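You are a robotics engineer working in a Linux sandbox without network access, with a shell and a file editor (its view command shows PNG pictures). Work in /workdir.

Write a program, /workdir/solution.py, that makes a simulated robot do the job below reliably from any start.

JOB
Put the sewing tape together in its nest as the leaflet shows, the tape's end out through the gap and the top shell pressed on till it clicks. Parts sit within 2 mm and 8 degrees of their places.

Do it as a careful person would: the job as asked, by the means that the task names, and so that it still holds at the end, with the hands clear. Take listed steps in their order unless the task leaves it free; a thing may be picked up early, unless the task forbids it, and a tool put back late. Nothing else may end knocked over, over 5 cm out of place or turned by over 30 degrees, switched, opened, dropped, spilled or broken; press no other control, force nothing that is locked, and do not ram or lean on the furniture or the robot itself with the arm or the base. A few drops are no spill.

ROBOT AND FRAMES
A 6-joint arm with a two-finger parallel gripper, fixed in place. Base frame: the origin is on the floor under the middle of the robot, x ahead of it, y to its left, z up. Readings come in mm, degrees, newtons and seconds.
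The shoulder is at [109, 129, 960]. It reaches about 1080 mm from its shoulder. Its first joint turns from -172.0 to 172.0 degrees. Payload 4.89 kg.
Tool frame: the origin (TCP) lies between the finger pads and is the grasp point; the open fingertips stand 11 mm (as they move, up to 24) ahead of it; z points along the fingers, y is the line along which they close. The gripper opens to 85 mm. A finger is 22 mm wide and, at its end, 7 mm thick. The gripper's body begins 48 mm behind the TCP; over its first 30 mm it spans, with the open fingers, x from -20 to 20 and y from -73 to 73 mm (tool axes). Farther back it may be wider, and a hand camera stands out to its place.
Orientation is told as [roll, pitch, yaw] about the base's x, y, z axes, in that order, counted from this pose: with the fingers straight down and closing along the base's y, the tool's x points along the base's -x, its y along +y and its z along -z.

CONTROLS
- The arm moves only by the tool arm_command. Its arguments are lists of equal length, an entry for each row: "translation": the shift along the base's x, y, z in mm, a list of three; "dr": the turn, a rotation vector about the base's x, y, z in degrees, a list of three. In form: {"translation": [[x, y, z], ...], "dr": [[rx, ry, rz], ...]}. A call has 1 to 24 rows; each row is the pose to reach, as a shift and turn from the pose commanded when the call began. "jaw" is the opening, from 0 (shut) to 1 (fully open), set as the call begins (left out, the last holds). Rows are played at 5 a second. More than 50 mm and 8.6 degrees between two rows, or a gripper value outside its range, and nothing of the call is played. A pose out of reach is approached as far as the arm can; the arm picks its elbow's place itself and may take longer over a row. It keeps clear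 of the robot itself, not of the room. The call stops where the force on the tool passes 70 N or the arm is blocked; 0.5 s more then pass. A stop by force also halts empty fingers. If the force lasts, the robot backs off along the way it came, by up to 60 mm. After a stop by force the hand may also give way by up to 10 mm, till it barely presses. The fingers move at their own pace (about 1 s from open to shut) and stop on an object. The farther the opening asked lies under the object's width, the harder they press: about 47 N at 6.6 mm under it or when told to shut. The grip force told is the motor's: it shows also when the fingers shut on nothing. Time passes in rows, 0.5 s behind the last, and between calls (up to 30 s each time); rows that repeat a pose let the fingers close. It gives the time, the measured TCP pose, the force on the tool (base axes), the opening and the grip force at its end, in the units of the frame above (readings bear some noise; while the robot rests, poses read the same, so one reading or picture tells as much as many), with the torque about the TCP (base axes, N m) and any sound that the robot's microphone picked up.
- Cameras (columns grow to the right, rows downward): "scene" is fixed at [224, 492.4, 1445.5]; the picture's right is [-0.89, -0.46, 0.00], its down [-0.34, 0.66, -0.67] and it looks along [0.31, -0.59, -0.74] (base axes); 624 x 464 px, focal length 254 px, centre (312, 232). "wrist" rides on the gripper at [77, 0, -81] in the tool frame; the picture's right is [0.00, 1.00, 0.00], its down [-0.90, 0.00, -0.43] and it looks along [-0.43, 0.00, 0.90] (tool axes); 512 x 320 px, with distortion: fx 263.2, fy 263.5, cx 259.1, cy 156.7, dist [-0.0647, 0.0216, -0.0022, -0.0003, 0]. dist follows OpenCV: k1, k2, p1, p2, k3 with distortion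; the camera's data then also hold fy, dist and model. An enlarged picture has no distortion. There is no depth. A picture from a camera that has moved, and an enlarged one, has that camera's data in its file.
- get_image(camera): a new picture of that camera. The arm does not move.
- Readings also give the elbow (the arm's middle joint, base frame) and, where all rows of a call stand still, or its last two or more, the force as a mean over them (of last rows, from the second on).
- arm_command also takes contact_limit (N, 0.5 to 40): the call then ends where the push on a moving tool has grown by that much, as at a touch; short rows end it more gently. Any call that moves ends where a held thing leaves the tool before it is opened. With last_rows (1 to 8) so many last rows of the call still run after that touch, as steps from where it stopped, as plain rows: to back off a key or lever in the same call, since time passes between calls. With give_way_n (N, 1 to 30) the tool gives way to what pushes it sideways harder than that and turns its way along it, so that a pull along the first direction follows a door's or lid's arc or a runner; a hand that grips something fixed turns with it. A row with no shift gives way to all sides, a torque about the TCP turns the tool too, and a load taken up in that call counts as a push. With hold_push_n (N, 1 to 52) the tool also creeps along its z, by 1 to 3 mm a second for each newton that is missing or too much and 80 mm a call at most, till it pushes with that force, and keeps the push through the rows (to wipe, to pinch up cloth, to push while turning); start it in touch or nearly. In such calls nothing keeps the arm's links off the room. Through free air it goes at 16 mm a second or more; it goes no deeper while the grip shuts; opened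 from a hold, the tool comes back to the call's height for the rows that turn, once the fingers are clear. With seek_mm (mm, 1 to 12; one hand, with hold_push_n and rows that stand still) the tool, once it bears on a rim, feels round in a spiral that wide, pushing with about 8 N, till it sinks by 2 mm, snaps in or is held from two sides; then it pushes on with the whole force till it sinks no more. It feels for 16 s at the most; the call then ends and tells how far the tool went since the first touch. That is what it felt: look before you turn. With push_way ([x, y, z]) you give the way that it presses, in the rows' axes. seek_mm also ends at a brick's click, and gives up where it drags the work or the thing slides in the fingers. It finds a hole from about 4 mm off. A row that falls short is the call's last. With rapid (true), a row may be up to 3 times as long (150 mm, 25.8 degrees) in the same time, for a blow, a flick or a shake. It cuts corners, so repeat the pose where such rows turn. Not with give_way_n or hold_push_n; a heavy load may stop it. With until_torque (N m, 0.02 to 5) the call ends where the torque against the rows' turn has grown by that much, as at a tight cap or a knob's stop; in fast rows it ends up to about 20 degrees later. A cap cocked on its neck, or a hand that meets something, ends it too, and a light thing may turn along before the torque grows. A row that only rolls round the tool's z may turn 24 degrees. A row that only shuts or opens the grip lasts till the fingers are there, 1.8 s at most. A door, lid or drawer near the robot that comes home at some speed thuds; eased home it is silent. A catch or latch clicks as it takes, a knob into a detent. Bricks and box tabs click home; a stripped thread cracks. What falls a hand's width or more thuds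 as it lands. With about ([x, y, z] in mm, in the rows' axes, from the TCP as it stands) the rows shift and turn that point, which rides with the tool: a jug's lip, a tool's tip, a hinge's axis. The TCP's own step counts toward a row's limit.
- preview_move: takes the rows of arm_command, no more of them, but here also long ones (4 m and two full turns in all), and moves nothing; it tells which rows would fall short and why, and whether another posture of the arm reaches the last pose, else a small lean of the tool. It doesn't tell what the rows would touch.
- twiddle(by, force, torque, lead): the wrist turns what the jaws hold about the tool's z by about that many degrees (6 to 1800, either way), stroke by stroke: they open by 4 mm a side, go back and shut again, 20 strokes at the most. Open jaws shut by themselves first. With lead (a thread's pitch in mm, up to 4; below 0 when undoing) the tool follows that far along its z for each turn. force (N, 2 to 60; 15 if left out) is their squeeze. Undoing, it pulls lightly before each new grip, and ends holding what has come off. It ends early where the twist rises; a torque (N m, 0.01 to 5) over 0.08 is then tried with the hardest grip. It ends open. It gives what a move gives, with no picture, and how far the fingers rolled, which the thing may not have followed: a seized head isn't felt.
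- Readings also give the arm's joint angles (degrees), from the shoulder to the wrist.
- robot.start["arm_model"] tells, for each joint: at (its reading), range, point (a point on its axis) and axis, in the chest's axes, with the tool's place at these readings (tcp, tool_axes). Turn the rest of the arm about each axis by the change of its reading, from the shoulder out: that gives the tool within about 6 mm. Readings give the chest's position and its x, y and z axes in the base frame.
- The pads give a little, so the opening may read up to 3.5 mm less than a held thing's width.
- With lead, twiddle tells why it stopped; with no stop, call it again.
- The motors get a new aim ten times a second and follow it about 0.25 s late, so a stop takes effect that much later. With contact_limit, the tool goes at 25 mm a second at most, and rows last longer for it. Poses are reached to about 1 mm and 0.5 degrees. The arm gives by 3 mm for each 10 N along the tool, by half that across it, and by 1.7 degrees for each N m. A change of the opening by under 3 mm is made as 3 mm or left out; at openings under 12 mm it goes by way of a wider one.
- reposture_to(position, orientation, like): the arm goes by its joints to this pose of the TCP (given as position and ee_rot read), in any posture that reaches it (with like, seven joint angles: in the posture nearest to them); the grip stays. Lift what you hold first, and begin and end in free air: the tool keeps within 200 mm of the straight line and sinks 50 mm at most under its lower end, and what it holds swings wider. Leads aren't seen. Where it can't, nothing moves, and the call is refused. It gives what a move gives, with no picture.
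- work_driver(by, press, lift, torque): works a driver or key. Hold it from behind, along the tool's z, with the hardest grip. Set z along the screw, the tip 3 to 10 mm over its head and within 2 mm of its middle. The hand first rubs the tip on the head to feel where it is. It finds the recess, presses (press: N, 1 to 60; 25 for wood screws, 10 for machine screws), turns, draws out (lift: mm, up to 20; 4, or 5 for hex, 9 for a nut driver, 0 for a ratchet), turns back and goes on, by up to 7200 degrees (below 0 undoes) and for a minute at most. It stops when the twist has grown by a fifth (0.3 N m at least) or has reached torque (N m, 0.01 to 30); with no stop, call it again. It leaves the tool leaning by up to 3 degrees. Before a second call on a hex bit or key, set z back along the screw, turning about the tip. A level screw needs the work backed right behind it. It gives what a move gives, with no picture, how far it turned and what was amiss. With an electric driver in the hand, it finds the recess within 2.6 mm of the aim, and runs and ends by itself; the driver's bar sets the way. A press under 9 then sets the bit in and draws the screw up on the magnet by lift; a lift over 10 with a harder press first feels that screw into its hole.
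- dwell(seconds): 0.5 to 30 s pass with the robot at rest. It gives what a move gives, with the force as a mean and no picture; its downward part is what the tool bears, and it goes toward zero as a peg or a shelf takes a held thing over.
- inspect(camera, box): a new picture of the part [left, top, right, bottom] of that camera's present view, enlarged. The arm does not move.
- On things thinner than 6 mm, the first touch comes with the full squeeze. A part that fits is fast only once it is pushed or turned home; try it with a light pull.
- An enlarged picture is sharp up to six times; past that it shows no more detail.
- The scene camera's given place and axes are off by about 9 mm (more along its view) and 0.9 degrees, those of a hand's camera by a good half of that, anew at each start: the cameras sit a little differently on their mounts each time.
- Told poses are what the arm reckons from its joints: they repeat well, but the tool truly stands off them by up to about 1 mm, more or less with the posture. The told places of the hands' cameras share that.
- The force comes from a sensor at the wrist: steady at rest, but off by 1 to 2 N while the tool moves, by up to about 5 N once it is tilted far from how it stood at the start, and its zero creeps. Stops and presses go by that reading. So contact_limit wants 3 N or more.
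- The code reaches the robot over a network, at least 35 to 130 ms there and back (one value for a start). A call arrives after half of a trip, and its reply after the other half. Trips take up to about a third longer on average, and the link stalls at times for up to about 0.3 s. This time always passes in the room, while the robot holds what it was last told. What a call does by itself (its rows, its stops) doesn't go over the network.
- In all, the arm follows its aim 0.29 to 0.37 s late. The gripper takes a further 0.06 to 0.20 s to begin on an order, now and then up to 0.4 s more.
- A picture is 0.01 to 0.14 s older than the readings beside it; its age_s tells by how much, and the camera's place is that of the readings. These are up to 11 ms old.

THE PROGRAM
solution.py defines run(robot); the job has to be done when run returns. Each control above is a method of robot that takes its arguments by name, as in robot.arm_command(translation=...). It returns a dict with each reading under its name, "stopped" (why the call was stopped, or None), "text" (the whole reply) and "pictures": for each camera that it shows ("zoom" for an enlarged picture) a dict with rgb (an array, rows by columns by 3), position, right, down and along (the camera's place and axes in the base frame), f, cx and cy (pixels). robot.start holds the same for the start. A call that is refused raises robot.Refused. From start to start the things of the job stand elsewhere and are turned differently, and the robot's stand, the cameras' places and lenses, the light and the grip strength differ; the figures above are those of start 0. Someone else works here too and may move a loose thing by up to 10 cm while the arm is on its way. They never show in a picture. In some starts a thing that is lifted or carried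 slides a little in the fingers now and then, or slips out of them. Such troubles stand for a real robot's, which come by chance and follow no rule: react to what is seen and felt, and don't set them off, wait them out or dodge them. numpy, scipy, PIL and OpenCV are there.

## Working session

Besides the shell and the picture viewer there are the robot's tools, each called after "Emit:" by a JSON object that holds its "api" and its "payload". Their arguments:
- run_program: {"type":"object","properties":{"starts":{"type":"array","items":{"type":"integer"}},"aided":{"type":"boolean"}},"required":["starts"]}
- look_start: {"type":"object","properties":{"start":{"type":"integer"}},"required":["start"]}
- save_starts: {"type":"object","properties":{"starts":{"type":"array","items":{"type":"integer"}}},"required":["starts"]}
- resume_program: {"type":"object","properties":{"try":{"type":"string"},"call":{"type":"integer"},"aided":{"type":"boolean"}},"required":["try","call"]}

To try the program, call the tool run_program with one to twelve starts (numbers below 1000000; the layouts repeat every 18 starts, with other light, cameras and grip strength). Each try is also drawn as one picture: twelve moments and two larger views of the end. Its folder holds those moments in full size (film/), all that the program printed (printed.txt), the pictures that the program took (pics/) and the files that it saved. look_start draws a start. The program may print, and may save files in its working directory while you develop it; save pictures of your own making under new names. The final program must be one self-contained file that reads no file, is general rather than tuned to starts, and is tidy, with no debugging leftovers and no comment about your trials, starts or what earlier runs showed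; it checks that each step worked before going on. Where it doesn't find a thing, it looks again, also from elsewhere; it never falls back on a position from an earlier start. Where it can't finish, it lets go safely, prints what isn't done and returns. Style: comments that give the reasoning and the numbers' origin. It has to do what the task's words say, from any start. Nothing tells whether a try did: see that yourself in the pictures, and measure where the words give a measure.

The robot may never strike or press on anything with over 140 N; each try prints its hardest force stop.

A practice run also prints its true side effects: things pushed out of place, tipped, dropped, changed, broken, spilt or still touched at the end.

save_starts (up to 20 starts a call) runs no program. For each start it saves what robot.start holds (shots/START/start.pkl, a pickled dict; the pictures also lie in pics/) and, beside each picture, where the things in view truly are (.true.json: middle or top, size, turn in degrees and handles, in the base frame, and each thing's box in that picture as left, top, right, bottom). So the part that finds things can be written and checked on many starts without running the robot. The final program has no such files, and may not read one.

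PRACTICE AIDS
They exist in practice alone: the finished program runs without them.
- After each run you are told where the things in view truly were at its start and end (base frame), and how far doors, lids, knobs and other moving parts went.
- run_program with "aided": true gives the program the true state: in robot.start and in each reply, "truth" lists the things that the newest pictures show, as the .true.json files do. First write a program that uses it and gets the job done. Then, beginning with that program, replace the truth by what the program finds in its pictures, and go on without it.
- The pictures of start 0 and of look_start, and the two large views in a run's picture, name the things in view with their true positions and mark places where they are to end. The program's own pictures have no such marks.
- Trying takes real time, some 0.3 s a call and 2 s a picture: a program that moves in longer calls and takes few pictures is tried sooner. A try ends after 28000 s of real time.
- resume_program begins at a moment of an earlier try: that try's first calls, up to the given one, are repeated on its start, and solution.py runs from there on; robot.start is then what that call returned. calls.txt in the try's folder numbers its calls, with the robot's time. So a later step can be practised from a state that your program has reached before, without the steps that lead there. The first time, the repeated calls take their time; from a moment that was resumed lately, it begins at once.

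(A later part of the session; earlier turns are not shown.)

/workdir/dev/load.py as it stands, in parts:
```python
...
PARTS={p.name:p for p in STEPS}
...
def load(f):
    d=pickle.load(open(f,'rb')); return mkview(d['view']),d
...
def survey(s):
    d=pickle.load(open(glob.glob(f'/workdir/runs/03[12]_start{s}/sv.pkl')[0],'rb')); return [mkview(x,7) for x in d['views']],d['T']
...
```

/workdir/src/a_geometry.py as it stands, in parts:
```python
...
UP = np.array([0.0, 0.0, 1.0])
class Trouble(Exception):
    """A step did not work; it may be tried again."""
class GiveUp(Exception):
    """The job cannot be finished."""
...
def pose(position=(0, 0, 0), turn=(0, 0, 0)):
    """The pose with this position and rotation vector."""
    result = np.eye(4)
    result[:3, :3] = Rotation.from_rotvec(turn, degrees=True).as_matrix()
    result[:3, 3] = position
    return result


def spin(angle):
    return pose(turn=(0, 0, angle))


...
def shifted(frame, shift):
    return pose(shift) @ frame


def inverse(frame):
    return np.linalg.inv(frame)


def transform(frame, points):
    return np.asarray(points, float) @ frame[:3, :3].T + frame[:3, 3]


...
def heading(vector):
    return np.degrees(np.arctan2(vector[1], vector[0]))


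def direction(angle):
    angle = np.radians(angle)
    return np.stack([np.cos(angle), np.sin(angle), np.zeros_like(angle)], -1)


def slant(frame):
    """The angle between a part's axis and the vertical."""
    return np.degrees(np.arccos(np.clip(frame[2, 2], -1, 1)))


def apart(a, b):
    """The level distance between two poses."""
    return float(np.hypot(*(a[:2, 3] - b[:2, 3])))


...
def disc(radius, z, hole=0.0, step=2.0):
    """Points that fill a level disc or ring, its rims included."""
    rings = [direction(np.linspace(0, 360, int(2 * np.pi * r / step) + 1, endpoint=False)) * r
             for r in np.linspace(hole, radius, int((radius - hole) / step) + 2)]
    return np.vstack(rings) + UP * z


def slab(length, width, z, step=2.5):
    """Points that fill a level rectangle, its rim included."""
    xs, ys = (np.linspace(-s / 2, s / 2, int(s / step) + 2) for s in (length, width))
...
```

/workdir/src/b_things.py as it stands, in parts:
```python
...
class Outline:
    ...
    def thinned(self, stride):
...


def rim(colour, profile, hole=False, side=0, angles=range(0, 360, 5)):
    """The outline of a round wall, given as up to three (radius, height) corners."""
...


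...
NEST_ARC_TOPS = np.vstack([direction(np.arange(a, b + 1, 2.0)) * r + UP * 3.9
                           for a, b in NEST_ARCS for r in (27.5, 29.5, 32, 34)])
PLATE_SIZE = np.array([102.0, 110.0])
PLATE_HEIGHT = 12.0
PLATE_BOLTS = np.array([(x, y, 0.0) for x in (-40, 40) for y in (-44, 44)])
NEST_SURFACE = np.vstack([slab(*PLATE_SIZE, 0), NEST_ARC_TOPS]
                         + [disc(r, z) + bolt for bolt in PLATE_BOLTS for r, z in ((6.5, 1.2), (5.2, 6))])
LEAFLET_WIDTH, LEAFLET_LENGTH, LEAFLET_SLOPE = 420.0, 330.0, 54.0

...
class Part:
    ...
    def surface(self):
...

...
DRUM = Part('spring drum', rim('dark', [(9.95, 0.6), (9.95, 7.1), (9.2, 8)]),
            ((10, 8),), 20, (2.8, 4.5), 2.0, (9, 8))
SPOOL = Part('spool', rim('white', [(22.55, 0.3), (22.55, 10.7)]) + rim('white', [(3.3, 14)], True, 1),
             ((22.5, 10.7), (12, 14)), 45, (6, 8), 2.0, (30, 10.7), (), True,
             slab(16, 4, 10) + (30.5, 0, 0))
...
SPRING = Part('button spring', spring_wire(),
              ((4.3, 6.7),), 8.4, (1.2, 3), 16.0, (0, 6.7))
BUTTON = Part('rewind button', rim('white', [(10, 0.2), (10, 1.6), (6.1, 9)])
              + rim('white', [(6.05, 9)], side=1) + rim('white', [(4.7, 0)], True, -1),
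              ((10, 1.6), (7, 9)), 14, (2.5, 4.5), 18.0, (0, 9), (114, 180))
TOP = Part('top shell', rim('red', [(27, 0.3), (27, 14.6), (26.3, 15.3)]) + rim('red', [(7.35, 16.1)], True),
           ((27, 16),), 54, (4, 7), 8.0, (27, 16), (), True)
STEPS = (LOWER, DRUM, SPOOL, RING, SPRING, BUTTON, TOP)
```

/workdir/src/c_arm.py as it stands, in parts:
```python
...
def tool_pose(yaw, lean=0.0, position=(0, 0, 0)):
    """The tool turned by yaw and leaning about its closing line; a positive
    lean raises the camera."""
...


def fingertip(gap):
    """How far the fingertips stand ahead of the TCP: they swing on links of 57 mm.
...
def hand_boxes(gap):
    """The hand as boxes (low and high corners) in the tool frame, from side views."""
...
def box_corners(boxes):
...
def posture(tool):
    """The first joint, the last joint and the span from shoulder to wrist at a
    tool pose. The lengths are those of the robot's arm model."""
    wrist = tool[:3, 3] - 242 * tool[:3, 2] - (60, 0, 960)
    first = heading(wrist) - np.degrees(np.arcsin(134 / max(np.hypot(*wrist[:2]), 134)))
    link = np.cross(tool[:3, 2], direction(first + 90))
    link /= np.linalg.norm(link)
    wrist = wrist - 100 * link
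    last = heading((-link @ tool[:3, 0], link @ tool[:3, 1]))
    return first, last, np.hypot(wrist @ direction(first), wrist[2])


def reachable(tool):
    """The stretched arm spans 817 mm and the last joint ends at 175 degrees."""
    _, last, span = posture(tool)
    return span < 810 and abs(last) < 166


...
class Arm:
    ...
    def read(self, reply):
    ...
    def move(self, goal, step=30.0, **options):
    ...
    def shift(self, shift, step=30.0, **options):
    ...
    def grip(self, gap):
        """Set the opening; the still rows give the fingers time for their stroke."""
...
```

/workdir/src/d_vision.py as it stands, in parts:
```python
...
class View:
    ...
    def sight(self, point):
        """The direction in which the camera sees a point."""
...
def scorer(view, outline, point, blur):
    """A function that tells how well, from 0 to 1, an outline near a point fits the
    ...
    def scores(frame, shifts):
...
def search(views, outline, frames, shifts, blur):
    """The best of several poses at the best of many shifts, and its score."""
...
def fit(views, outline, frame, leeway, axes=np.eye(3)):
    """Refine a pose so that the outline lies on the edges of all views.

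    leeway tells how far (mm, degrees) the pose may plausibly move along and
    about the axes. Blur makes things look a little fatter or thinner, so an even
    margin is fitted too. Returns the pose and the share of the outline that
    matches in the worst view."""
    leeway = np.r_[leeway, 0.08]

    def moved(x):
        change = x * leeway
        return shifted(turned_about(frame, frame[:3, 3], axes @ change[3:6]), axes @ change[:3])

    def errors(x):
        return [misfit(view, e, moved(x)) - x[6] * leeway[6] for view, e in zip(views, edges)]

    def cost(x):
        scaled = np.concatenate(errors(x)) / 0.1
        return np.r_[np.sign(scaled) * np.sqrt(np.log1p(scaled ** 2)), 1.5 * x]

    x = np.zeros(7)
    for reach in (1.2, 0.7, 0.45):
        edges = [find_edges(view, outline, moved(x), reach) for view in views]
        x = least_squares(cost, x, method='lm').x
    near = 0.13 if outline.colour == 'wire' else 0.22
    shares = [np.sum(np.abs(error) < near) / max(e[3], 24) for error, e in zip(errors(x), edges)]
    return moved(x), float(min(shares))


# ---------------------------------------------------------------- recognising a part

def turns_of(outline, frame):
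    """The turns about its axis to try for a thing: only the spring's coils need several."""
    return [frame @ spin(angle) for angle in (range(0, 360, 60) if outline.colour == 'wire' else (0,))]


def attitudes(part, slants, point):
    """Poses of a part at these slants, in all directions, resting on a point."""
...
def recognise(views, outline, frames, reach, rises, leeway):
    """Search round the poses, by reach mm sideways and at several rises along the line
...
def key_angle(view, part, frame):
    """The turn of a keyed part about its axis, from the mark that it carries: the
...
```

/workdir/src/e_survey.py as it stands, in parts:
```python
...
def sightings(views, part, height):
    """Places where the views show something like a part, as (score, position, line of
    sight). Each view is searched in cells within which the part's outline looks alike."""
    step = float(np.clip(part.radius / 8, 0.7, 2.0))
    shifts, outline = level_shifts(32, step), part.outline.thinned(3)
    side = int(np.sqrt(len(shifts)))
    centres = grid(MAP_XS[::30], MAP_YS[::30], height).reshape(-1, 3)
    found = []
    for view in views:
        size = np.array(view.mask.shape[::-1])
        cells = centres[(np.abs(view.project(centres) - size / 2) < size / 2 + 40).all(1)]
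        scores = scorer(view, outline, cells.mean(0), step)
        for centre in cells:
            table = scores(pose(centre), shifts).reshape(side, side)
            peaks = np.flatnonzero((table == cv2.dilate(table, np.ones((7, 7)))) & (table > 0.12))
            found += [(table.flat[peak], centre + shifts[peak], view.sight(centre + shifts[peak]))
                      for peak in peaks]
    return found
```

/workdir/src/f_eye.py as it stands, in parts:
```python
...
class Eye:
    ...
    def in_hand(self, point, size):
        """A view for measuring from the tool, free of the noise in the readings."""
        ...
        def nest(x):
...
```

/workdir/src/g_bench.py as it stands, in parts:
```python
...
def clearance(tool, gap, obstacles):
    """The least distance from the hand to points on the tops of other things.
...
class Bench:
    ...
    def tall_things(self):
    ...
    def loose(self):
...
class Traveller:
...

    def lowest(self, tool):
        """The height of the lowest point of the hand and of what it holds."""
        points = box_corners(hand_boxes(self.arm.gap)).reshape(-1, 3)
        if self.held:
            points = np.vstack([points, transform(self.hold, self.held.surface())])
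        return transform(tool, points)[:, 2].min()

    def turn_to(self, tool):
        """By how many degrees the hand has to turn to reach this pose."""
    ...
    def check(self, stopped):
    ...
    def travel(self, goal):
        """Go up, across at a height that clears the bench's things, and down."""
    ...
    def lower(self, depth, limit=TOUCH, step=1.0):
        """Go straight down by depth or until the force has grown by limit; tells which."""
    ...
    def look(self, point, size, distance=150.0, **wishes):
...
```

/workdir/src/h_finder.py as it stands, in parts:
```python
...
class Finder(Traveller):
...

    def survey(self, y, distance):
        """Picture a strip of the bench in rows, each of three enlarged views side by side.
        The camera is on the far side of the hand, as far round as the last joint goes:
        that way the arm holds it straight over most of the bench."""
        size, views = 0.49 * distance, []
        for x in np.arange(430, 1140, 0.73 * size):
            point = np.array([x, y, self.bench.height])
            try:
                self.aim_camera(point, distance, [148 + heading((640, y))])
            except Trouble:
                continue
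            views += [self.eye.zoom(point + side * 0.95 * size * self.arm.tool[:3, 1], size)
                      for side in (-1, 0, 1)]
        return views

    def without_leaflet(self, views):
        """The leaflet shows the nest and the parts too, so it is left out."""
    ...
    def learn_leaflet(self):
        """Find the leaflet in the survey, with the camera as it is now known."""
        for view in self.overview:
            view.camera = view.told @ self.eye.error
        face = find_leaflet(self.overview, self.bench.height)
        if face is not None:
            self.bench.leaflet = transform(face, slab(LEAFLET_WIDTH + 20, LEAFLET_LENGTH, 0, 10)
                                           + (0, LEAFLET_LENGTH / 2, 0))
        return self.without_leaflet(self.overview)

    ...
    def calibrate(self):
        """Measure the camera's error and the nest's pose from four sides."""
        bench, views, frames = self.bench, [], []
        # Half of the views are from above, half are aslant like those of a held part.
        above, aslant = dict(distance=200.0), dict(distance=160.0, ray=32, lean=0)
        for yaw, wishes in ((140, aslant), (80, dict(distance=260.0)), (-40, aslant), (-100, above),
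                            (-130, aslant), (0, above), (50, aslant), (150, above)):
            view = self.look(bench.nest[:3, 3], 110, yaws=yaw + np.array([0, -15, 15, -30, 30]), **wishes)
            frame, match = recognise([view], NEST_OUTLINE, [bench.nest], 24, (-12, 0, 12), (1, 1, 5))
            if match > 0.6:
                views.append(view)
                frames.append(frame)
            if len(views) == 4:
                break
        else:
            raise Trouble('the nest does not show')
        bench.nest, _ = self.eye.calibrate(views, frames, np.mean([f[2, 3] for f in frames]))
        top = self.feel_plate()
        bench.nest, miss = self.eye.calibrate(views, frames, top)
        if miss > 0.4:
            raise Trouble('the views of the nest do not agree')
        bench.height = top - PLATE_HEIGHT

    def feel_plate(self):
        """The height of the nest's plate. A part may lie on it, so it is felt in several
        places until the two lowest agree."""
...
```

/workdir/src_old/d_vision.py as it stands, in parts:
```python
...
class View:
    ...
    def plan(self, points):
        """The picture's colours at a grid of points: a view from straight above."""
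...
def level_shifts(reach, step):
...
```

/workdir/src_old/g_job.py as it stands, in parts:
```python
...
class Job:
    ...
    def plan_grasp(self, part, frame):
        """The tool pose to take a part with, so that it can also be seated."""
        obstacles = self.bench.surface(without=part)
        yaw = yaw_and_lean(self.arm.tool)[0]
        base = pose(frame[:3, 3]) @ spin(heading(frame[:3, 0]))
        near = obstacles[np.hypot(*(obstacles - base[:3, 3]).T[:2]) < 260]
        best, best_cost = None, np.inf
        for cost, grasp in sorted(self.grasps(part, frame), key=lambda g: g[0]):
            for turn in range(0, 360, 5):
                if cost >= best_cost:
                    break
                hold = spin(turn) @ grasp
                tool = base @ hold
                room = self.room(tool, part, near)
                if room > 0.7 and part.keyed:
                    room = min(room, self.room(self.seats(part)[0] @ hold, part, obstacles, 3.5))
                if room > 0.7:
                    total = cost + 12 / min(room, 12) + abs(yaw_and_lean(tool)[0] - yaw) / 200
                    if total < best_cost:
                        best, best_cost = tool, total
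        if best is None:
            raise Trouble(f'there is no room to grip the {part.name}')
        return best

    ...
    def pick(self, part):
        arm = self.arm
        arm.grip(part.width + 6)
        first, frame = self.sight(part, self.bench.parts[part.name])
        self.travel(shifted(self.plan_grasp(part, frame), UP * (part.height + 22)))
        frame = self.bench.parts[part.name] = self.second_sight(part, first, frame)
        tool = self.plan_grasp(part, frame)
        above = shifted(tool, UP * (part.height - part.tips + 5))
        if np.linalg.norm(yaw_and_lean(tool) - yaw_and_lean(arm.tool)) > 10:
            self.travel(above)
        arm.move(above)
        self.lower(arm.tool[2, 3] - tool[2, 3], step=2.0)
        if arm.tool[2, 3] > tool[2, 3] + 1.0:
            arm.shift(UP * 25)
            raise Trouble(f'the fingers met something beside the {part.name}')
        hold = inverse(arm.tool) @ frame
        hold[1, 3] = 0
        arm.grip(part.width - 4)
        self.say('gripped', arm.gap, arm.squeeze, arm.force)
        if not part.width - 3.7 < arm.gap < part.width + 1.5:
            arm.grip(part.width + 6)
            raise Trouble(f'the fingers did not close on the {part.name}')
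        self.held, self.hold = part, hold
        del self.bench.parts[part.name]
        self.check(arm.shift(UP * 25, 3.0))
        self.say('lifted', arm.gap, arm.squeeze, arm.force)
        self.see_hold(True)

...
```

View /workdir/pics/v1.png

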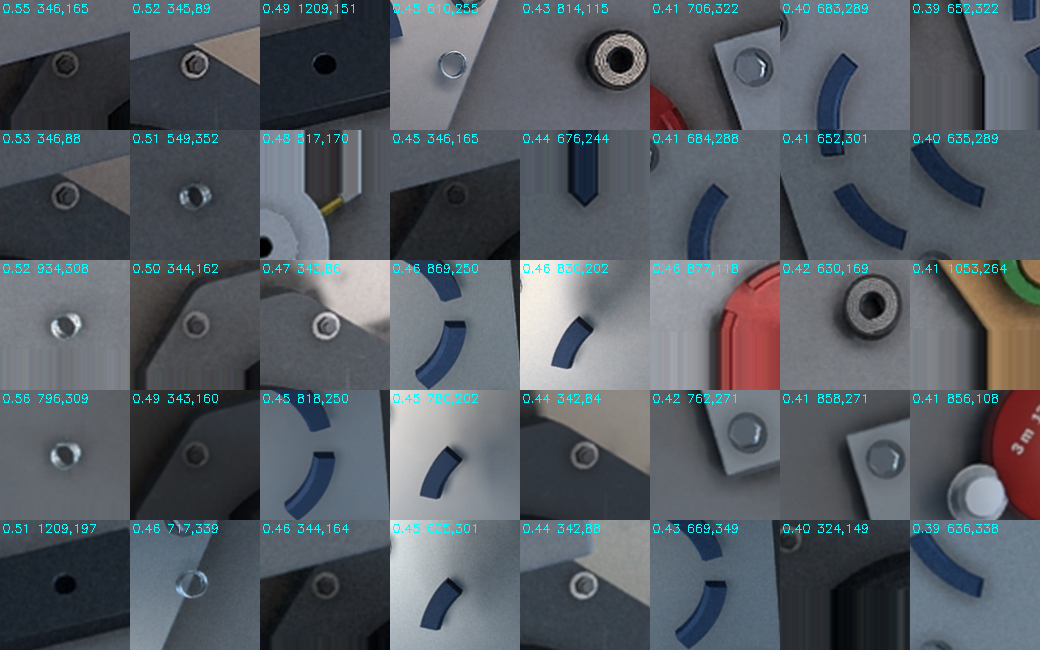

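```bash
cd /workdir && python3 - <<'E'
import re
p='src/b_things.py'; s=open(p).read()
s=s.replace("""NEST_SURFACE = np.vstack([slab(*PLATE_SIZE, 0), NEST_ARC_TOPS]
                         + [disc(r, z) + bolt for bolt in PLATE_BOLTS for r, z in ((6.5, 1.2), (5.2, 6))])
""","""NEST_FITTINGS = np.vstack([NEST_ARC_TOPS] + [disc(r, z) + bolt for bolt in PLATE_BOLTS
                                             for r, z in ((6.5, 1.2), (5.2, 6))])
NEST_SURFACE = np.vstack([slab(*PLATE_SIZE, 0), NEST_FITTINGS])
""")
s+="""
# From afar the spring shows best by the dark inside its coils, and a button that
# sticks in the top shell shows only its cap.
SPRING_BORE = rim('bright', [(3.75, 0.4), (3.75, 6.4)], True)
BUTTON_CAP = rim('bright', [(6.6, 4.5), (6.05, 9)])
"""
open(p,'w').write(s)

p='src/e_survey.py'; s=open(p).read()
s=s.replace("""    shifts, outline = level_shifts(32, step), part.outline.thinned(3)
""","""    shifts = level_shifts(32, step)
    outlines = (part.outline, SPRING_BORE) if part is SPRING else (part.outline,)
""")
s=s.replace("""        scores = scorer(view, outline, cells.mean(0), step)
        for centre in cells:
            table = scores(pose(centre), shifts).reshape(side, side)
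""","""        scorers = [scorer(view, outline.thinned(3), cells.mean(0), step) for outline in outlines]
        for centre in cells:
            table = np.mean([scores(pose(centre), shifts) for scores in scorers], 0).reshape(side, side)
""")
open(p,'w').write(s)

p='src/c_arm.py'; s=open(p).read()
s=s.replace('''    """The first joint, the last joint and the span from shoulder to wrist at a
    tool pose. The lengths are those of the robot's arm model."""''','''    """The first joint, the last joint and the wrist's place (out and up from the
    shoulder) at a tool pose. The lengths are those of the robot's arm model."""''')
s=s.replace("return first, last, np.hypot(wrist @ direction(first), wrist[2])","return first, last, (wrist @ direction(first), wrist[2])")
s=s.replace('''    """The stretched arm spans 817 mm and the last joint ends at 175 degrees."""
    _, last, span = posture(tool)
    return span < 810 and abs(last) < 166''','''    """The stretched arm spans 817 mm and the last joint ends at 175 degrees. The
    wrist has to stay well above the fingers, or it would meet the bench."""
    _, last, (out, up) = posture(tool)
    return np.hypot(out, up) < 810 and abs(last) < 166 and 960 + up > tool[2, 3] + 80''')
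open(p,'w').write(s)

p='src/h_finder.py'; s=open(p).read()
s=s.replace('''    def survey(self, y, distance):''','''    def survey(self, y, distance, near=430, far=1140):''').replace("np.arange(430, 1140, 0.73 * size)","np.arange(near, far, 0.73 * size)")
s=s.replace('''        for view in self.overview:
            view.camera = view.told @ self.eye.error
''','''        for view in self.overview:
            view.camera = view.told @ self.eye.error
''')
s=s.replace('''        bench.height = top - PLATE_HEIGHT

''','''        bench.height = top - PLATE_HEIGHT
        self.overview += views

''')
s+='''
    def candidates(self, part, views, count):
        """The likeliest places of a part in these views. Places far from the nest,
        and places where a view may show some other known thing, come last."""
        bench, tall = self.bench, self.bench.tall_things()
        others = np.vstack([tall, tall * (1, 1, 0) + UP * bench.height, transform(bench.nest, NEST_FITTINGS)]
                           + [transform(frame, other.surface()) for other, frame in bench.places.items()
                              if other is not part])
        found = sightings(self.without_leaflet(views), part, bench.height + PLATE_HEIGHT / 2)
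        ranked = []
        for score, position, ray in sorted(found, key=lambda entry: -entry[0])[:400]:
            taken = np.linalg.norm(np.cross(others - position, ray), axis=1).min() < 2
            far = max(apart(pose(position), bench.nest) - 250, 0)
            ranked.append((score - 0.5 * taken - far / 1000, pose(position)))
        chosen = []
        for _, place in sorted(ranked, key=lambda entry: -entry[0]):
            if len(chosen) < count and all(apart(place, other) > 12 for other in chosen):
                chosen.append(place)
        return chosen

    def guesses(self, part):
        """Places to look for a part: where it was last, round there as far as someone
        may have moved it (100 mm), then all over the bench, in ever finer pictures."""
        last = self.bench.places.get(part)
        if last is None:
            yield from self.candidates(part, self.overview, 4)
        else:
            yield last
            x, y = last[:2, 3]
            yield from self.candidates(part, self.survey(y, 270, x - 100, x + 110), 5)
        middle = self.bench.nest[1, 3]
        self.overview = self.survey(middle, 390)
        yield from self.candidates(part, self.overview, 6)
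        for side in (0, -230, 230):
            yield from self.candidates(part, self.survey(middle + side, 240), 6)

    def identify(self, part, guess):
        """Look closely where a part may be. Returns the view and the part's pose, or None.
        A part that does not seem to stand upright is also looked at aslant."""
        point, outline = np.r_[guess[:2, 3], self.bench.height], part.outline
        middle, size = np.r_[point[:2], max(part.middle(guess)[2], point[2])], part.span + 30
        upright, fallen = attitudes(part, (0,), point), attitudes(part, (12, 25) + part.tumbles, point)
        views = [self.look(middle, size)]
        frame, match = recognise(views, outline, upright, 18, (0, 12, 24), (0.3, 0.3, 0))
        if match < SURE:
            other, other_match = recognise(views, outline, fallen, 18, (0, 16), (5, 5, 0))
            if max(match, other_match) < FAINT:
                return None
            views.append(self.look(part.middle(frame if match > other_match else other), size, ray=32, lean=0))
            frame, match = recognise(views, outline, [frame], 2, (0,), (1, 1, 0))
            other, other_match = recognise(views, outline, [other], 2, (0,), (8, 8, 0))
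            if other_match > match + 0.1:
                frame, match = other, other_match
        twin = any(np.linalg.norm(part.middle(frame) - other.middle(place)) < 5
                   for other, place in self.bench.places.items() if other is not part and other not in self.bench.seated)
        if match < FAIR or twin:
            return None
        frame = key_angle(views[0], part, frame) if part.keyed else frame
        return None if frame is None else (views[0], frame)

    def find(self, part):
        """Find a part and note its pose. Returns the view that shows it from above."""
        for guess in self.guesses(part):
            try:
                found = self.identify(part, guess)
            except Trouble:
                continue
            if found:
                view, frame = found
                self.bench.places[part] = frame
                return view
        raise GiveUp(f'the {part.name} is nowhere to be seen')

    def confirm(self, part, first):
        """Look at a part again from where the tool is now. The first view fixed a ray on which
        it lies; this one tells where along that ray, and that it is still there."""
        frame, outline = self.bench.places[part], part.outline
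        view = self.eye.in_hand(part.middle(frame), part.span)
        ray = first.sight(frame[:3, 3])
        shifts = np.vstack([level_shifts(1, 0.5) + ray * depth for depth in np.arange(-8, 8.1, 0.4)])
        frame, _ = search([first, view], outline, turns_of(outline, frame), shifts, 0.4)
        frame, share = fit([first, view], outline, frame, (2, 2, 3, 1, 1, 0))
        if share < FAINT:
            raise Trouble(f'the {part.name} is no longer where it was')
        return view, frame
'''
open(p,'w').write(s)

p='src/d_vision.py'; s=open(p).read()
s=s.replace('''# ---------------------------------------------------------------- recognising a part
''','''# ---------------------------------------------------------------- recognising a part

# Matches of an outline: bare ground gives about 0, a part in plain view over 0.6,
# a part that is half hidden or lies in another attitude about 0.4.
FAINT, FAIR, SURE = 0.3, 0.42, 0.58

''')
open(p,'w').write(s)
E
cat > /tmp/w/conf.py <<'E'
exec(open('/workdir/dev/load.py').read())
import time
# each outline on each other part's close-up
for r in sys.argv[1:]:
    for n in range(5,12):
        v,d=load(f'runs/{r}/n{n:03d}.pkl'); out=[]
        for p in (DRUM,SPRING,BUTTON,SPOOL,TOP):
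            pt=np.r_[d['frame'][:2,3]+(5,-4),730]
            t0=time.time()
            F,m=recognise([v],p.outline,attitudes(p,(0,),pt),18,(0,12,24),(.3,.3,0))
            G,m2=recognise([v],p.outline,attitudes(p,(12,25)+p.tumbles,pt),18,(0,16),(5,5,0))
            out.append(f'{p.name[-6:]} {m:.2f} {m2:.2f}@{slant(G):3.0f} {time.time()-t0:.0f}s')
        print(r[-2:],f"{d['part'][:11]:12}",' | '.join(out),flush=True)
E
(python3 /tmp/w/conf.py 035_start21 > /tmp/w/a.txt 2>&1 &); python3 /tmp/w/conf.py 035_start31; sleep 5; cat /tmp/w/a.txt
```

```text
31 lower shell  g drum 0.24 0.33@ 88 0s | spring 0.01 0.04@ 11 2s | button 0.23 0.33@112 1s | spool 0.33 0.51@ 26 0s |  shell 0.44 0.04@ 21 0s
31 spring drum  g drum 1.00 1.00@  5 0s | spring 0.52 0.29@ 10 3s | button 0.47 0.92@171 1s | spool 0.49 0.43@ 30 0s |  shell 0.02 0.03@ 25 0s
31 spool        g drum 0.18 0.19@ 96 0s | spring 0.04 0.06@ 90 3s | button 0.15 0.30@111 1s | spool 0.97 0.97@  0 0s |  shell 0.01 0.01@ 24 0s
31 brake ring   g drum 0.15 0.39@ 88 0s | spring 0.01 0.02@ 10 3s | button 0.53 0.42@108 1s | spool 0.25 0.22@ 30 0s |  shell 0.03 0.05@ 25 0s
31 button spri  g drum 0.18 0.66@ 93 0s | spring 0.60 0.59@  1 3s | button 0.55 0.33@117 1s | spool 0.31 0.29@ 29 0s |  shell 0.02 0.06@ 24 0s
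31 rewind butt  g drum 0.54 0.50@ 87 0s | spring 0.02 0.04@ 90 2s | button 0.52 0.38@ 25 1s | spool 0.24 0.47@ 17 0s |  shell 0.94 0.94@  0 0s
31 top shell    g drum 0.26 0.38@ 87 0s | spring 0.15 0.16@ 89 2s | button 0.58 0.44@121 1s | spool 0.31 0.42@ 23 0s |  shell 0.98 0.97@  0 0s
21 lower shell  g drum 0.22 0.39@ 86 0s | spring 0.01 0.03@ 21 2s | button 0.22 0.33@116 1s | spool 0.31 0.35@  8 0s |  shell 0.44 0.34@ 11 0s
21 spring drum  g drum 0.94 0.94@  3 0s | spring 0.51 0.44@  8 3s | button 0.49 0.90@172 1s | spool 0.50 0.33@ 14 0s |  shell 0.04 0.13@ 23 0s
21 spool        g drum 0.12 0.39@ 95 0s | spring 0.04 0.06@ 90 3s | button 0.15 0.33@118 1s | spool 0.99 0.97@  1 0s |  shell 0.01 0.01@ 24 0s
21 brake ring   g drum 0.13 0.42@ 90 0s | spring 0.01 0.02@ 11 3s | button 0.57 0.42@109 1s | spool 0.24 0.24@ 18 0s |  shell 0.03 0.04@ 13 0s
21 button spri  g drum 0.06 0.30@ 89 0s | spring 0.89 0.97@  2 2s | button 0.12 0.30@117 1s | spool 0.61 0.47@ 19 0s |  shell 0.00 0.00@ 25 0s
21 rewind butt  g drum 0.25 0.62@ 83 0s | spring 0.16 0.10@  6 2s | button 0.47 0.98@174 1s | spool 0.45 0.39@ 13 0s |  shell 0.01 0.02@ 22 0s
21 top shell    g drum 0.31 0.28@ 88 0s | spring 0.04 0.09@ 87 2s | button 0.26 0.45@124 1s | spool 0.31 0.49@ 23 0s |  shell 1.00 0.99@  0 0s
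```

```bash
cd /workdir && cat > /tmp/w/conf2.py <<'E'
exec(open('/workdir/dev/load.py').read())
def sc(v,p,F): return search([v],p.outline,[F],np.zeros((1,3)),.35)[1]
R={}
for r in sys.argv[1:]:
    for n in range(1,12):
        try: v,d=load(f'runs/{r}/n{n:03d}.pkl')
        except: continue
        for p in STEPS:
            if p is SPRING and n not in (1,2,6,9): continue
            pt=np.r_[d['frame'][:2,3]+(5,-4),730]
            if n<5: pt=transform(d['frame'],[(40,44,-12),(28,-20,-12),(-25,15,-12),(-40,44,-12)][n-1])
            if p.span>(PARTS[d['part']].span+25 if d['part'] else 100): continue
            for kind,(F,m) in (('up',recognise([v],p.outline,attitudes(p,(0,),pt),18,(0,12,24),(.3,.3,0))),('fall',recognise([v],p.outline,attitudes(p,(12,25)+p.tumbles,pt),18,(0,16),(5,5,0)))):
                R.setdefault((p.name,kind,d['part']==p.name),[]).append((m,sc(v,p,F),(d['part'] or 'nest')[-6:],r[-2:]))
pickle.dump(R,open('/tmp/w/R%s.pkl'%sys.argv[1][-2:],'wb'))
E
(python3 /tmp/w/conf2.py 035_start2{0,1,2,5} 034_start41 > /tmp/w/a.txt 2>&1 &); python3 /tmp/w/conf2.py 035_start{27,29,30,31} 034_start4{2,4}; sleep 3; cat /tmp/w/a.txt; python3 - <<'E'
import pickle
R=pickle.load(open('/tmp/w/R20.pkl','rb'))
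for k,v in pickle.load(open('/tmp/w/R27.pkl','rb')).items(): R.setdefault(k,[]).extend(v)
for k in sorted(R):
    if k[2] and k[1]=='fall': continue
    v=sorted(R[k],reverse=not k[2])[:6]
    print(k,' '.join('%.2f/%.2f%s'%(a,b,'' if k[2] else ':'+c) for a,b,c,d in v))
E
```

```text
('brake ring', 'fall', False) 0.12/0.17:button 0.10/0.19:button 0.10/0.18: shell 0.10/0.17: shell 0.10/0.19: shell 0.09/0.17: shell
('brake ring', 'up', False) 0.10/0.16:button 0.07/0.15: shell 0.07/0.16:button 0.06/0.29: shell 0.06/0.14: shell 0.06/0.31: shell
('brake ring', 'up', True) 0.68/0.96 0.81/0.89 0.84/0.87 0.85/0.87 0.85/0.87 0.88/0.86
('button spring', 'fall', False) 0.44/0.31:g drum 0.44/0.28:g drum 0.35/0.30:g drum 0.29/0.26:g drum 0.29/0.23:g drum 0.28/0.23:g drum
('button spring', 'up', False) 0.78/0.66:g drum 0.74/0.67:g drum 0.72/0.51:g drum 0.69/0.29:g drum 0.67/0.48:g drum 0.65/0.47:g drum
('button spring', 'up', True) 0.60/0.44 0.67/0.52 0.84/0.72 0.87/0.72 0.89/0.74 0.89/0.82
('lower shell', 'fall', False) 1.00/1.00: shell 1.00/1.00: shell 1.00/1.00: shell 1.00/1.00: shell 1.00/1.00: shell 1.00/0.99: shell
('lower shell', 'up', False) 1.00/1.00: shell 1.00/1.00: shell 1.00/1.00: shell 1.00/1.00: shell 1.00/0.99: shell 0.99/1.00: shell
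('lower shell', 'up', True) 0.00/0.01 0.88/0.95 0.89/0.95 0.89/0.95 0.89/0.96 0.89/0.96
('rewind button', 'fall', False) 0.93/0.92:g drum 0.93/0.89:g drum 0.92/0.91:g drum 0.92/0.91:g drum 0.92/0.90:g drum 0.91/0.91:g drum
('rewind button', 'up', False) 0.60/0.64:g drum 0.58/0.66: shell 0.57/0.53:e ring 0.56/0.55:g drum 0.55/0.49:spring 0.55/0.52:e ring
('rewind button', 'up', True) 0.46/0.57 0.47/0.54 0.50/0.54 0.52/0.54 0.85/0.75 0.90/0.75
('spool', 'fall', False) 0.53/0.52: shell 0.51/0.55: shell 0.50/0.51: shell 0.49/0.50: shell 0.47/0.49: shell 0.47/0.48: shell
('spool', 'up', False) 0.78/0.64: shell 0.60/0.48: shell 0.35/0.38:nest 0.34/0.57:nest 0.34/0.41:nest 0.34/0.58:nest
('spool', 'up', True) 0.92/0.99 0.92/1.00 0.96/0.99 0.96/1.00 0.97/0.99 0.97/1.00
('spring drum', 'fall', False) 0.70/0.63:spring 0.67/0.64:nest 0.66/0.60:spring 0.65/0.68:nest 0.64/0.62: shell 0.63/0.61:nest
('spring drum', 'up', False) 0.57/0.26:button 0.54/0.38:button 0.50/0.24:button 0.46/0.41:nest 0.45/0.21:button 0.42/0.34:nest
('spring drum', 'up', True) 0.79/0.84 0.82/0.98 0.83/0.95 0.94/0.95 0.99/0.96 1.00/0.96
('top shell', 'fall', False) 0.38/0.50: shell 0.37/0.50: shell 0.36/0.49: shell 0.34/0.47: shell 0.30/0.49: shell 0.30/0.49: shell
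('top shell', 'up', False) 0.46/0.49: shell 0.46/0.47: shell 0.45/0.49: shell 0.44/0.50: shell 0.44/0.50: shell 0.44/0.49: shell
('top shell', 'up', True) 0.92/0.94 0.97/0.98 0.97/0.99 0.98/0.97 0.99/0.99 0.99/0.99
```

```bash
cd /workdir && python3 - <<'E'
p='src/d_vision.py'; s=open(p).read()
s=s.replace('''# Matches of an outline: bare ground gives about 0, a part in plain view over 0.6,
# a part that is half hidden or lies in another attitude about 0.4.
FAINT, FAIR, SURE = 0.3, 0.42, 0.58''','''# Matches of an outline: bare ground gives about 0, a part in plain view over 0.7,
# and one that is half hidden or lies in another attitude about 0.5.
FAINT, FAIR, SURE = 0.38, 0.55, 0.68''')
s=s.replace('''    near = 0.13 if outline.colour == 'wire' else 0.22
    shares = [np.sum(np.abs(error) < near) / max(e[3], 24) for error, e in zip(errors(x), edges)]
    return moved(x), float(min(shares))''','''    # A quarter of the spring's wire is always behind other coils or lost in glare.
    near, most = (0.13, 0.75) if outline.colour == 'wire' else (0.22, 1.0)
    shares = [np.sum(np.abs(error) < near) / max(e[3], 24) for error, e in zip(errors(x), edges)]
    return moved(x), float(min(min(shares) / most, 1.0))''')
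open(p,'w').write(s)
p='src/h_finder.py'; s=open(p).read()
s=s.replace('''        twin = any(np.linalg.norm(part.middle(frame) - other.middle(place)) < 5
                   for other, place in self.bench.places.items() if other is not part and other not in self.bench.seated)
        if match < FAIR or twin:
            return None
''','''        # The drum's rim and bore can pass for the button or the spring.
        twin = part is not DRUM and DRUM in self.bench.loose() and apart(frame, self.bench.places[DRUM]) < 5
        if match < FAIR or twin:
            return None
''')
open(p,'w').write(s)
E
cat > src/i_handler.py <<'E'


# ---------------------------------------------------------------- picking up and putting down

SQUEEZE = 4.0       # the opening asked lies this far under a part's width: about 25 N
SLACK = 6.0         # the open fingers' room round a part that they are to take
RELEASE = 3.5       # the same on letting go: the least change that the gripper makes
PAD = 11.0          # half a finger's width


def grasps(part):
    """Ways to hold an upright part, as (cost, tool pose in the part's frame). The tool
    leans only for reach, and is set off along its pads only for room. A leaning pad
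    takes the part just inside its lowest corner."""
    tip, ways = fingertip(part.width), []
    for rank, tips in enumerate(part.tips):
        for offset in (0, 4, -4, 7.5, -7.5) if part.radius < PAD else (0,):
            ways.append((3 * rank + abs(offset) / 2, tool_pose(0, 0, (offset, 0, tips + tip))))
        for lean in (10, 18, 26, 32, 38):
            corner = transform(tool_pose(0, lean), (-PAD, 0, tip))
            inset = min(1.3 / np.tan(np.radians(lean)), 6.0) + 1
            ways.append((3 * rank + 8 + lean / 3, tool_pose(0, lean, (inset, 0, tips - 0.2) - corner)))
    return sorted(ways, key=lambda way: way[0])


def all_round(frame, step=15):
    return [frame @ spin(angle) for angle in range(0, 360, step)]


class Handler(Finder):
    """Picks parts up, stands them upright and puts them down."""

    def room(self, tool, part, slack, obstacles):
        """The hand's least distance to other things, shut on a part and open; 0 if the
        arm cannot get there from above."""
        if not (reachable(tool) and reachable(shifted(tool, UP * 45))):
            return 0.0
        if transform(tool, box_corners(hand_boxes(part.width)))[..., 2].min() < self.bench.height + 0.4:
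            return 0.0
        return min(clearance(tool, gap, obstacles) for gap in (part.width, part.width + slack))

    def cost(self, tool, room):
        return 12 / min(room, 12) + self.turn_to(tool) / 200 + 2 * (abs(posture(tool)[1]) > 155)

    def landing(self, part, hold, goals, obstacles):
        """The best way to bring a held part to one of these poses, as (cost, goal), or None.
        Where the fingers would meet something first, the part is let go a little higher."""
        for lift in (0, 0.6, 1.2, 1.8):
            options = []
            for goal in goals:
                goal = shifted(goal, UP * lift)
                room = self.room(goal @ inverse(hold), part, RELEASE, obstacles)
                if room > 0.3:
                    options.append((self.cost(goal @ inverse(hold), room) + lift, goal))
            if options:
                return min(options, key=lambda option: option[0])
        return None

    def plan_grasp(self, part, goals):
        """The tool pose to take an upright part with, so that it can then be brought
        to one of the goals; None if there is no such pose."""
        frame, obstacles = self.bench.places[part], self.bench.surface(without=part)
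        base = pose(frame[:3, 3]) @ spin(heading(frame[:3, 0]))
        least, best = np.inf, None
        for cost, grasp in grasps(part):
            if cost + 2 >= least:
                break
            options = []
            for turned in all_round(base, 5):
                room = self.room(turned @ grasp, part, SLACK, obstacles)
                if room > 0.7:
                    options.append((cost + self.cost(turned @ grasp, room), turned @ grasp))
            # A round part can be turned as needed on the way, so its best grasp will do.
            for cost, tool in sorted(options, key=lambda option: option[0])[:None if part.keyed else 1]:
                landing = cost + 1 < least and self.landing(part, inverse(tool) @ base, goals, obstacles)
                if landing and cost + landing[0] < least:
                    least, best = cost + landing[0], tool
        return best

    def plan_righting(self, part, _goals=None):
        """The tool pose to take a fallen part with. The fingers close along the axis that
        it has to be turned about, and take it near the corner that will be their lowest."""
        frame, obstacles = self.bench.places[part], self.bench.surface(without=part)
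        contact = transform(frame, UP * part.tiers[0][1] / 2)
        inset, width = min(4.5, 0.7 * part.radius), 2 * part.radius
        away = heading(frame[:3, 2]) + 180
        options = []
        for yaw in range(0, 360, 15) if slant(frame) > 165 else (away, away + 180):
            for lean in (0, 15, 30):
                tool = tool_pose(yaw, lean)
                tool = shifted(tool, contact - transform(tool, (inset - PAD, 0, fingertip(width) - inset)))
                tool = shifted(tool, UP * max(0.0, self.bench.height + 0.5 - self.lowest(tool, width)))
                room = min(clearance(tool, gap, obstacles) for gap in (width, width + SLACK))
                if room > 0.7 and reachable(tool) and reachable(shifted(tool, UP * 45)):
                    options.append((self.cost(tool, room) + lean + 50 * (yaw == away + 180), tool))
        return min(options, key=lambda option: option[0])[1] if options else None

    def pick(self, part, first, plan, goals=None):
        """Take a part that the view first has just shown, in the way that plan tells."""
        arm, bench = self.arm, self.bench
        width = part.width if plan == self.plan_grasp else 2 * part.radius

        def above(height):
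            tool = plan(part, goals)
            if tool is None:
                raise Trouble(f'there is no room to grip the {part.name}')
            top = transform(bench.places[part], part.surface())[:, 2].max()
            return tool, shifted(tool, UP * (top + height - self.lowest(tool)))

        arm.grip(width + SLACK)
        self.travel(above(22)[1])
        supported = self.confirm(part, first)
        tool, start = above(4)
        if self.turn_to(start) > 10:
            self.travel(start)
        else:
            self.check(arm.move(start))
        frame = bench.places[part]
        # The fingers feel for the top that the part stands on: that tells its height best.
        spare = self.lowest(tool) - frame[2, 3] if supported and plan == self.plan_grasp else 0.0
        touched = self.lower(arm.tool[2, 3] - tool[2, 3] + (spare + 2 if spare else 0), step=1.5)
        error = arm.tool[2, 3] - tool[2, 3] + spare
        if touched and error > 2:
            raise Trouble(f'the fingers met something beside the {part.name}')
        if touched and spare:
            frame = shifted(frame, UP * error)
            self.check(arm.shift(UP * (tool[2, 3] + error - arm.tool[2, 3]), 2.0))
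        hold = inverse(arm.tool) @ frame
        hold[1, 3] -= transform(hold, UP * part.tiers[0][1] / 2)[1]     # the fingers centre it
        arm.grip(width - SQUEEZE)
        if arm.squeeze < 6 or arm.gap > width + 1.5:
            raise Trouble(f'the fingers did not close on the {part.name}')
        self.held, self.hold = part, hold
        del bench.places[part]
        self.check(arm.shift(UP * 15, 3.0))

    def let_go(self, slack=RELEASE):
        part = self.held
        self.bench.places[part] = self.arm.tool @ self.hold
        self.held = None
        self.arm.grip(max(self.arm.gap, part.width) + slack)
        self.check(self.arm.shift(UP * (part.height + 12), 5.0))

    def put_down(self, goals):
        """Set the held part down on the bench in one of these poses."""
        landing = self.landing(self.held, self.hold, goals, self.bench.surface())
        if landing is None:
            raise Trouble(f'there is no room to put the {self.held.name} down')
        self.travel(shifted(landing[1], UP * 18) @ inverse(self.hold))
        self.lower(22, step=1.5)
        self.let_go(SLACK)

    def free_spots(self, part, near):
        """Places round the nest with room for a part and for the fingers, nearest first."""
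        bench = self.bench
        obstacles = bench.surface(without=part)[:, :2]
        spots = [pose(np.r_[bench.nest[:2, 3], bench.height] + direction(angle) * radius)
                 for angle in range(0, 360, 15) for radius in (100, 125, 150, 175)]
        rooms = [np.linalg.norm(obstacles - spot[:2, 3], axis=1).min() - part.span / 2 for spot in spots]
        costs = [apart(spot, near) + 10 * max(0.0, 25 - room) + 1000 * (not reachable(tool_pose(0, 0, spot[:3, 3] + UP * 90)))
                 for spot, room in zip(spots, rooms)]
        return [spots[index] for index in np.argsort(costs)[:12]]

    def set_aside(self):
        """Put the held part on a free spot. One that was not upright is turned toward
        upright as far as the hand can lean; from there it falls onto its foot."""
        part, arm, bench = self.held, self.arm, self.bench
        frame, obstacles = arm.aim @ self.hold, bench.surface()
        lean = np.degrees(np.arcsin(arm.aim[2, 0]))
        leans = [angle for angle in np.arange(-20, 60.1, 2.5)]
        lean = min(leans + [lean], key=lambda angle: slant(tool_pose(0, angle) @ self.hold))
        for spot in self.free_spots(part, frame):
            options = []
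            for yaw in range(-180, 180, 15):
                tool = tool_pose(yaw, lean)
                tool = shifted(tool, spot[:3, 3] - part.middle(tool @ self.hold))
                tool = shifted(tool, UP * (bench.height - self.lowest(tool)))
                room = clearance(tool, arm.gap + SLACK, obstacles)
                if room > 6 and reachable(tool) and reachable(shifted(tool, UP * 60)):
                    options.append((self.cost(tool, room) + abs(abs(posture(tool)[1]) - 45) * lean / 2000, tool))
            if options:
                self.travel(shifted(min(options, key=lambda option: option[0])[1], UP * 18))
                self.lower(24, step=1.5)
                return self.let_go(SLACK)
        raise GiveUp(f'there is no room to put the {part.name} down')

    def move_aside(self, part, first):
        """Bring a part to a free spot near the nest, and nearer to upright if it has fallen."""
        frame = self.bench.places[part]
        if slant(frame) > 7:
            self.pick(part, first, self.plan_righting)
        else:
            self.pick(part, first, self.plan_grasp, all_round(self.free_spots(part, frame)[0], 30))
        self.set_aside()
E
python3 - <<'E'
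p='/workdir/src/g_bench.py'; s=open(p).read()
s=s.replace('''    def lowest(self, tool):
        """The height of the lowest point of the hand and of what it holds."""
        points = box_corners(hand_boxes(self.arm.gap)).reshape(-1, 3)''','''    def lowest(self, tool, gap=None):
        """The height of the lowest point of the hand and of what it holds."""
        points = box_corners(hand_boxes(self.arm.gap if gap is None else gap)).reshape(-1, 3)''')
open(p,'w').write(s)
p='/workdir/src/h_finder.py'; s=open(p).read()
s=s.replace('''        it lies; this one tells where along that ray, and that it is still there."""
        frame, outline = self.bench.places[part], part.outline''','''        it lies; this one tells where along that ray, and that it is still there. Returns
        whether the part rests on the bench or on the nest's plate."""
        bench, outline = self.bench, part.outline
        frame = bench.places[part]''')
s=s.replace('''        return view, frame
''','''        foot = transform(frame, part.surface())[:, 2].min()
        support = min(bench.height, bench.nest[2, 3], key=lambda height: abs(height - foot))
        supported = abs(support - foot) < 2.5
        if supported:
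            # Kept on this view's line of sight, the pose is right from where the tool is.
            frame, _ = fit([view], outline, shifted(frame, UP * (support - foot)), (1, 1, 0.01, 0.5, 0.5, 0))
        bench.places[part] = frame
        return supported
''')
open(p,'w').write(s)
E
```

```text
(no output)
```

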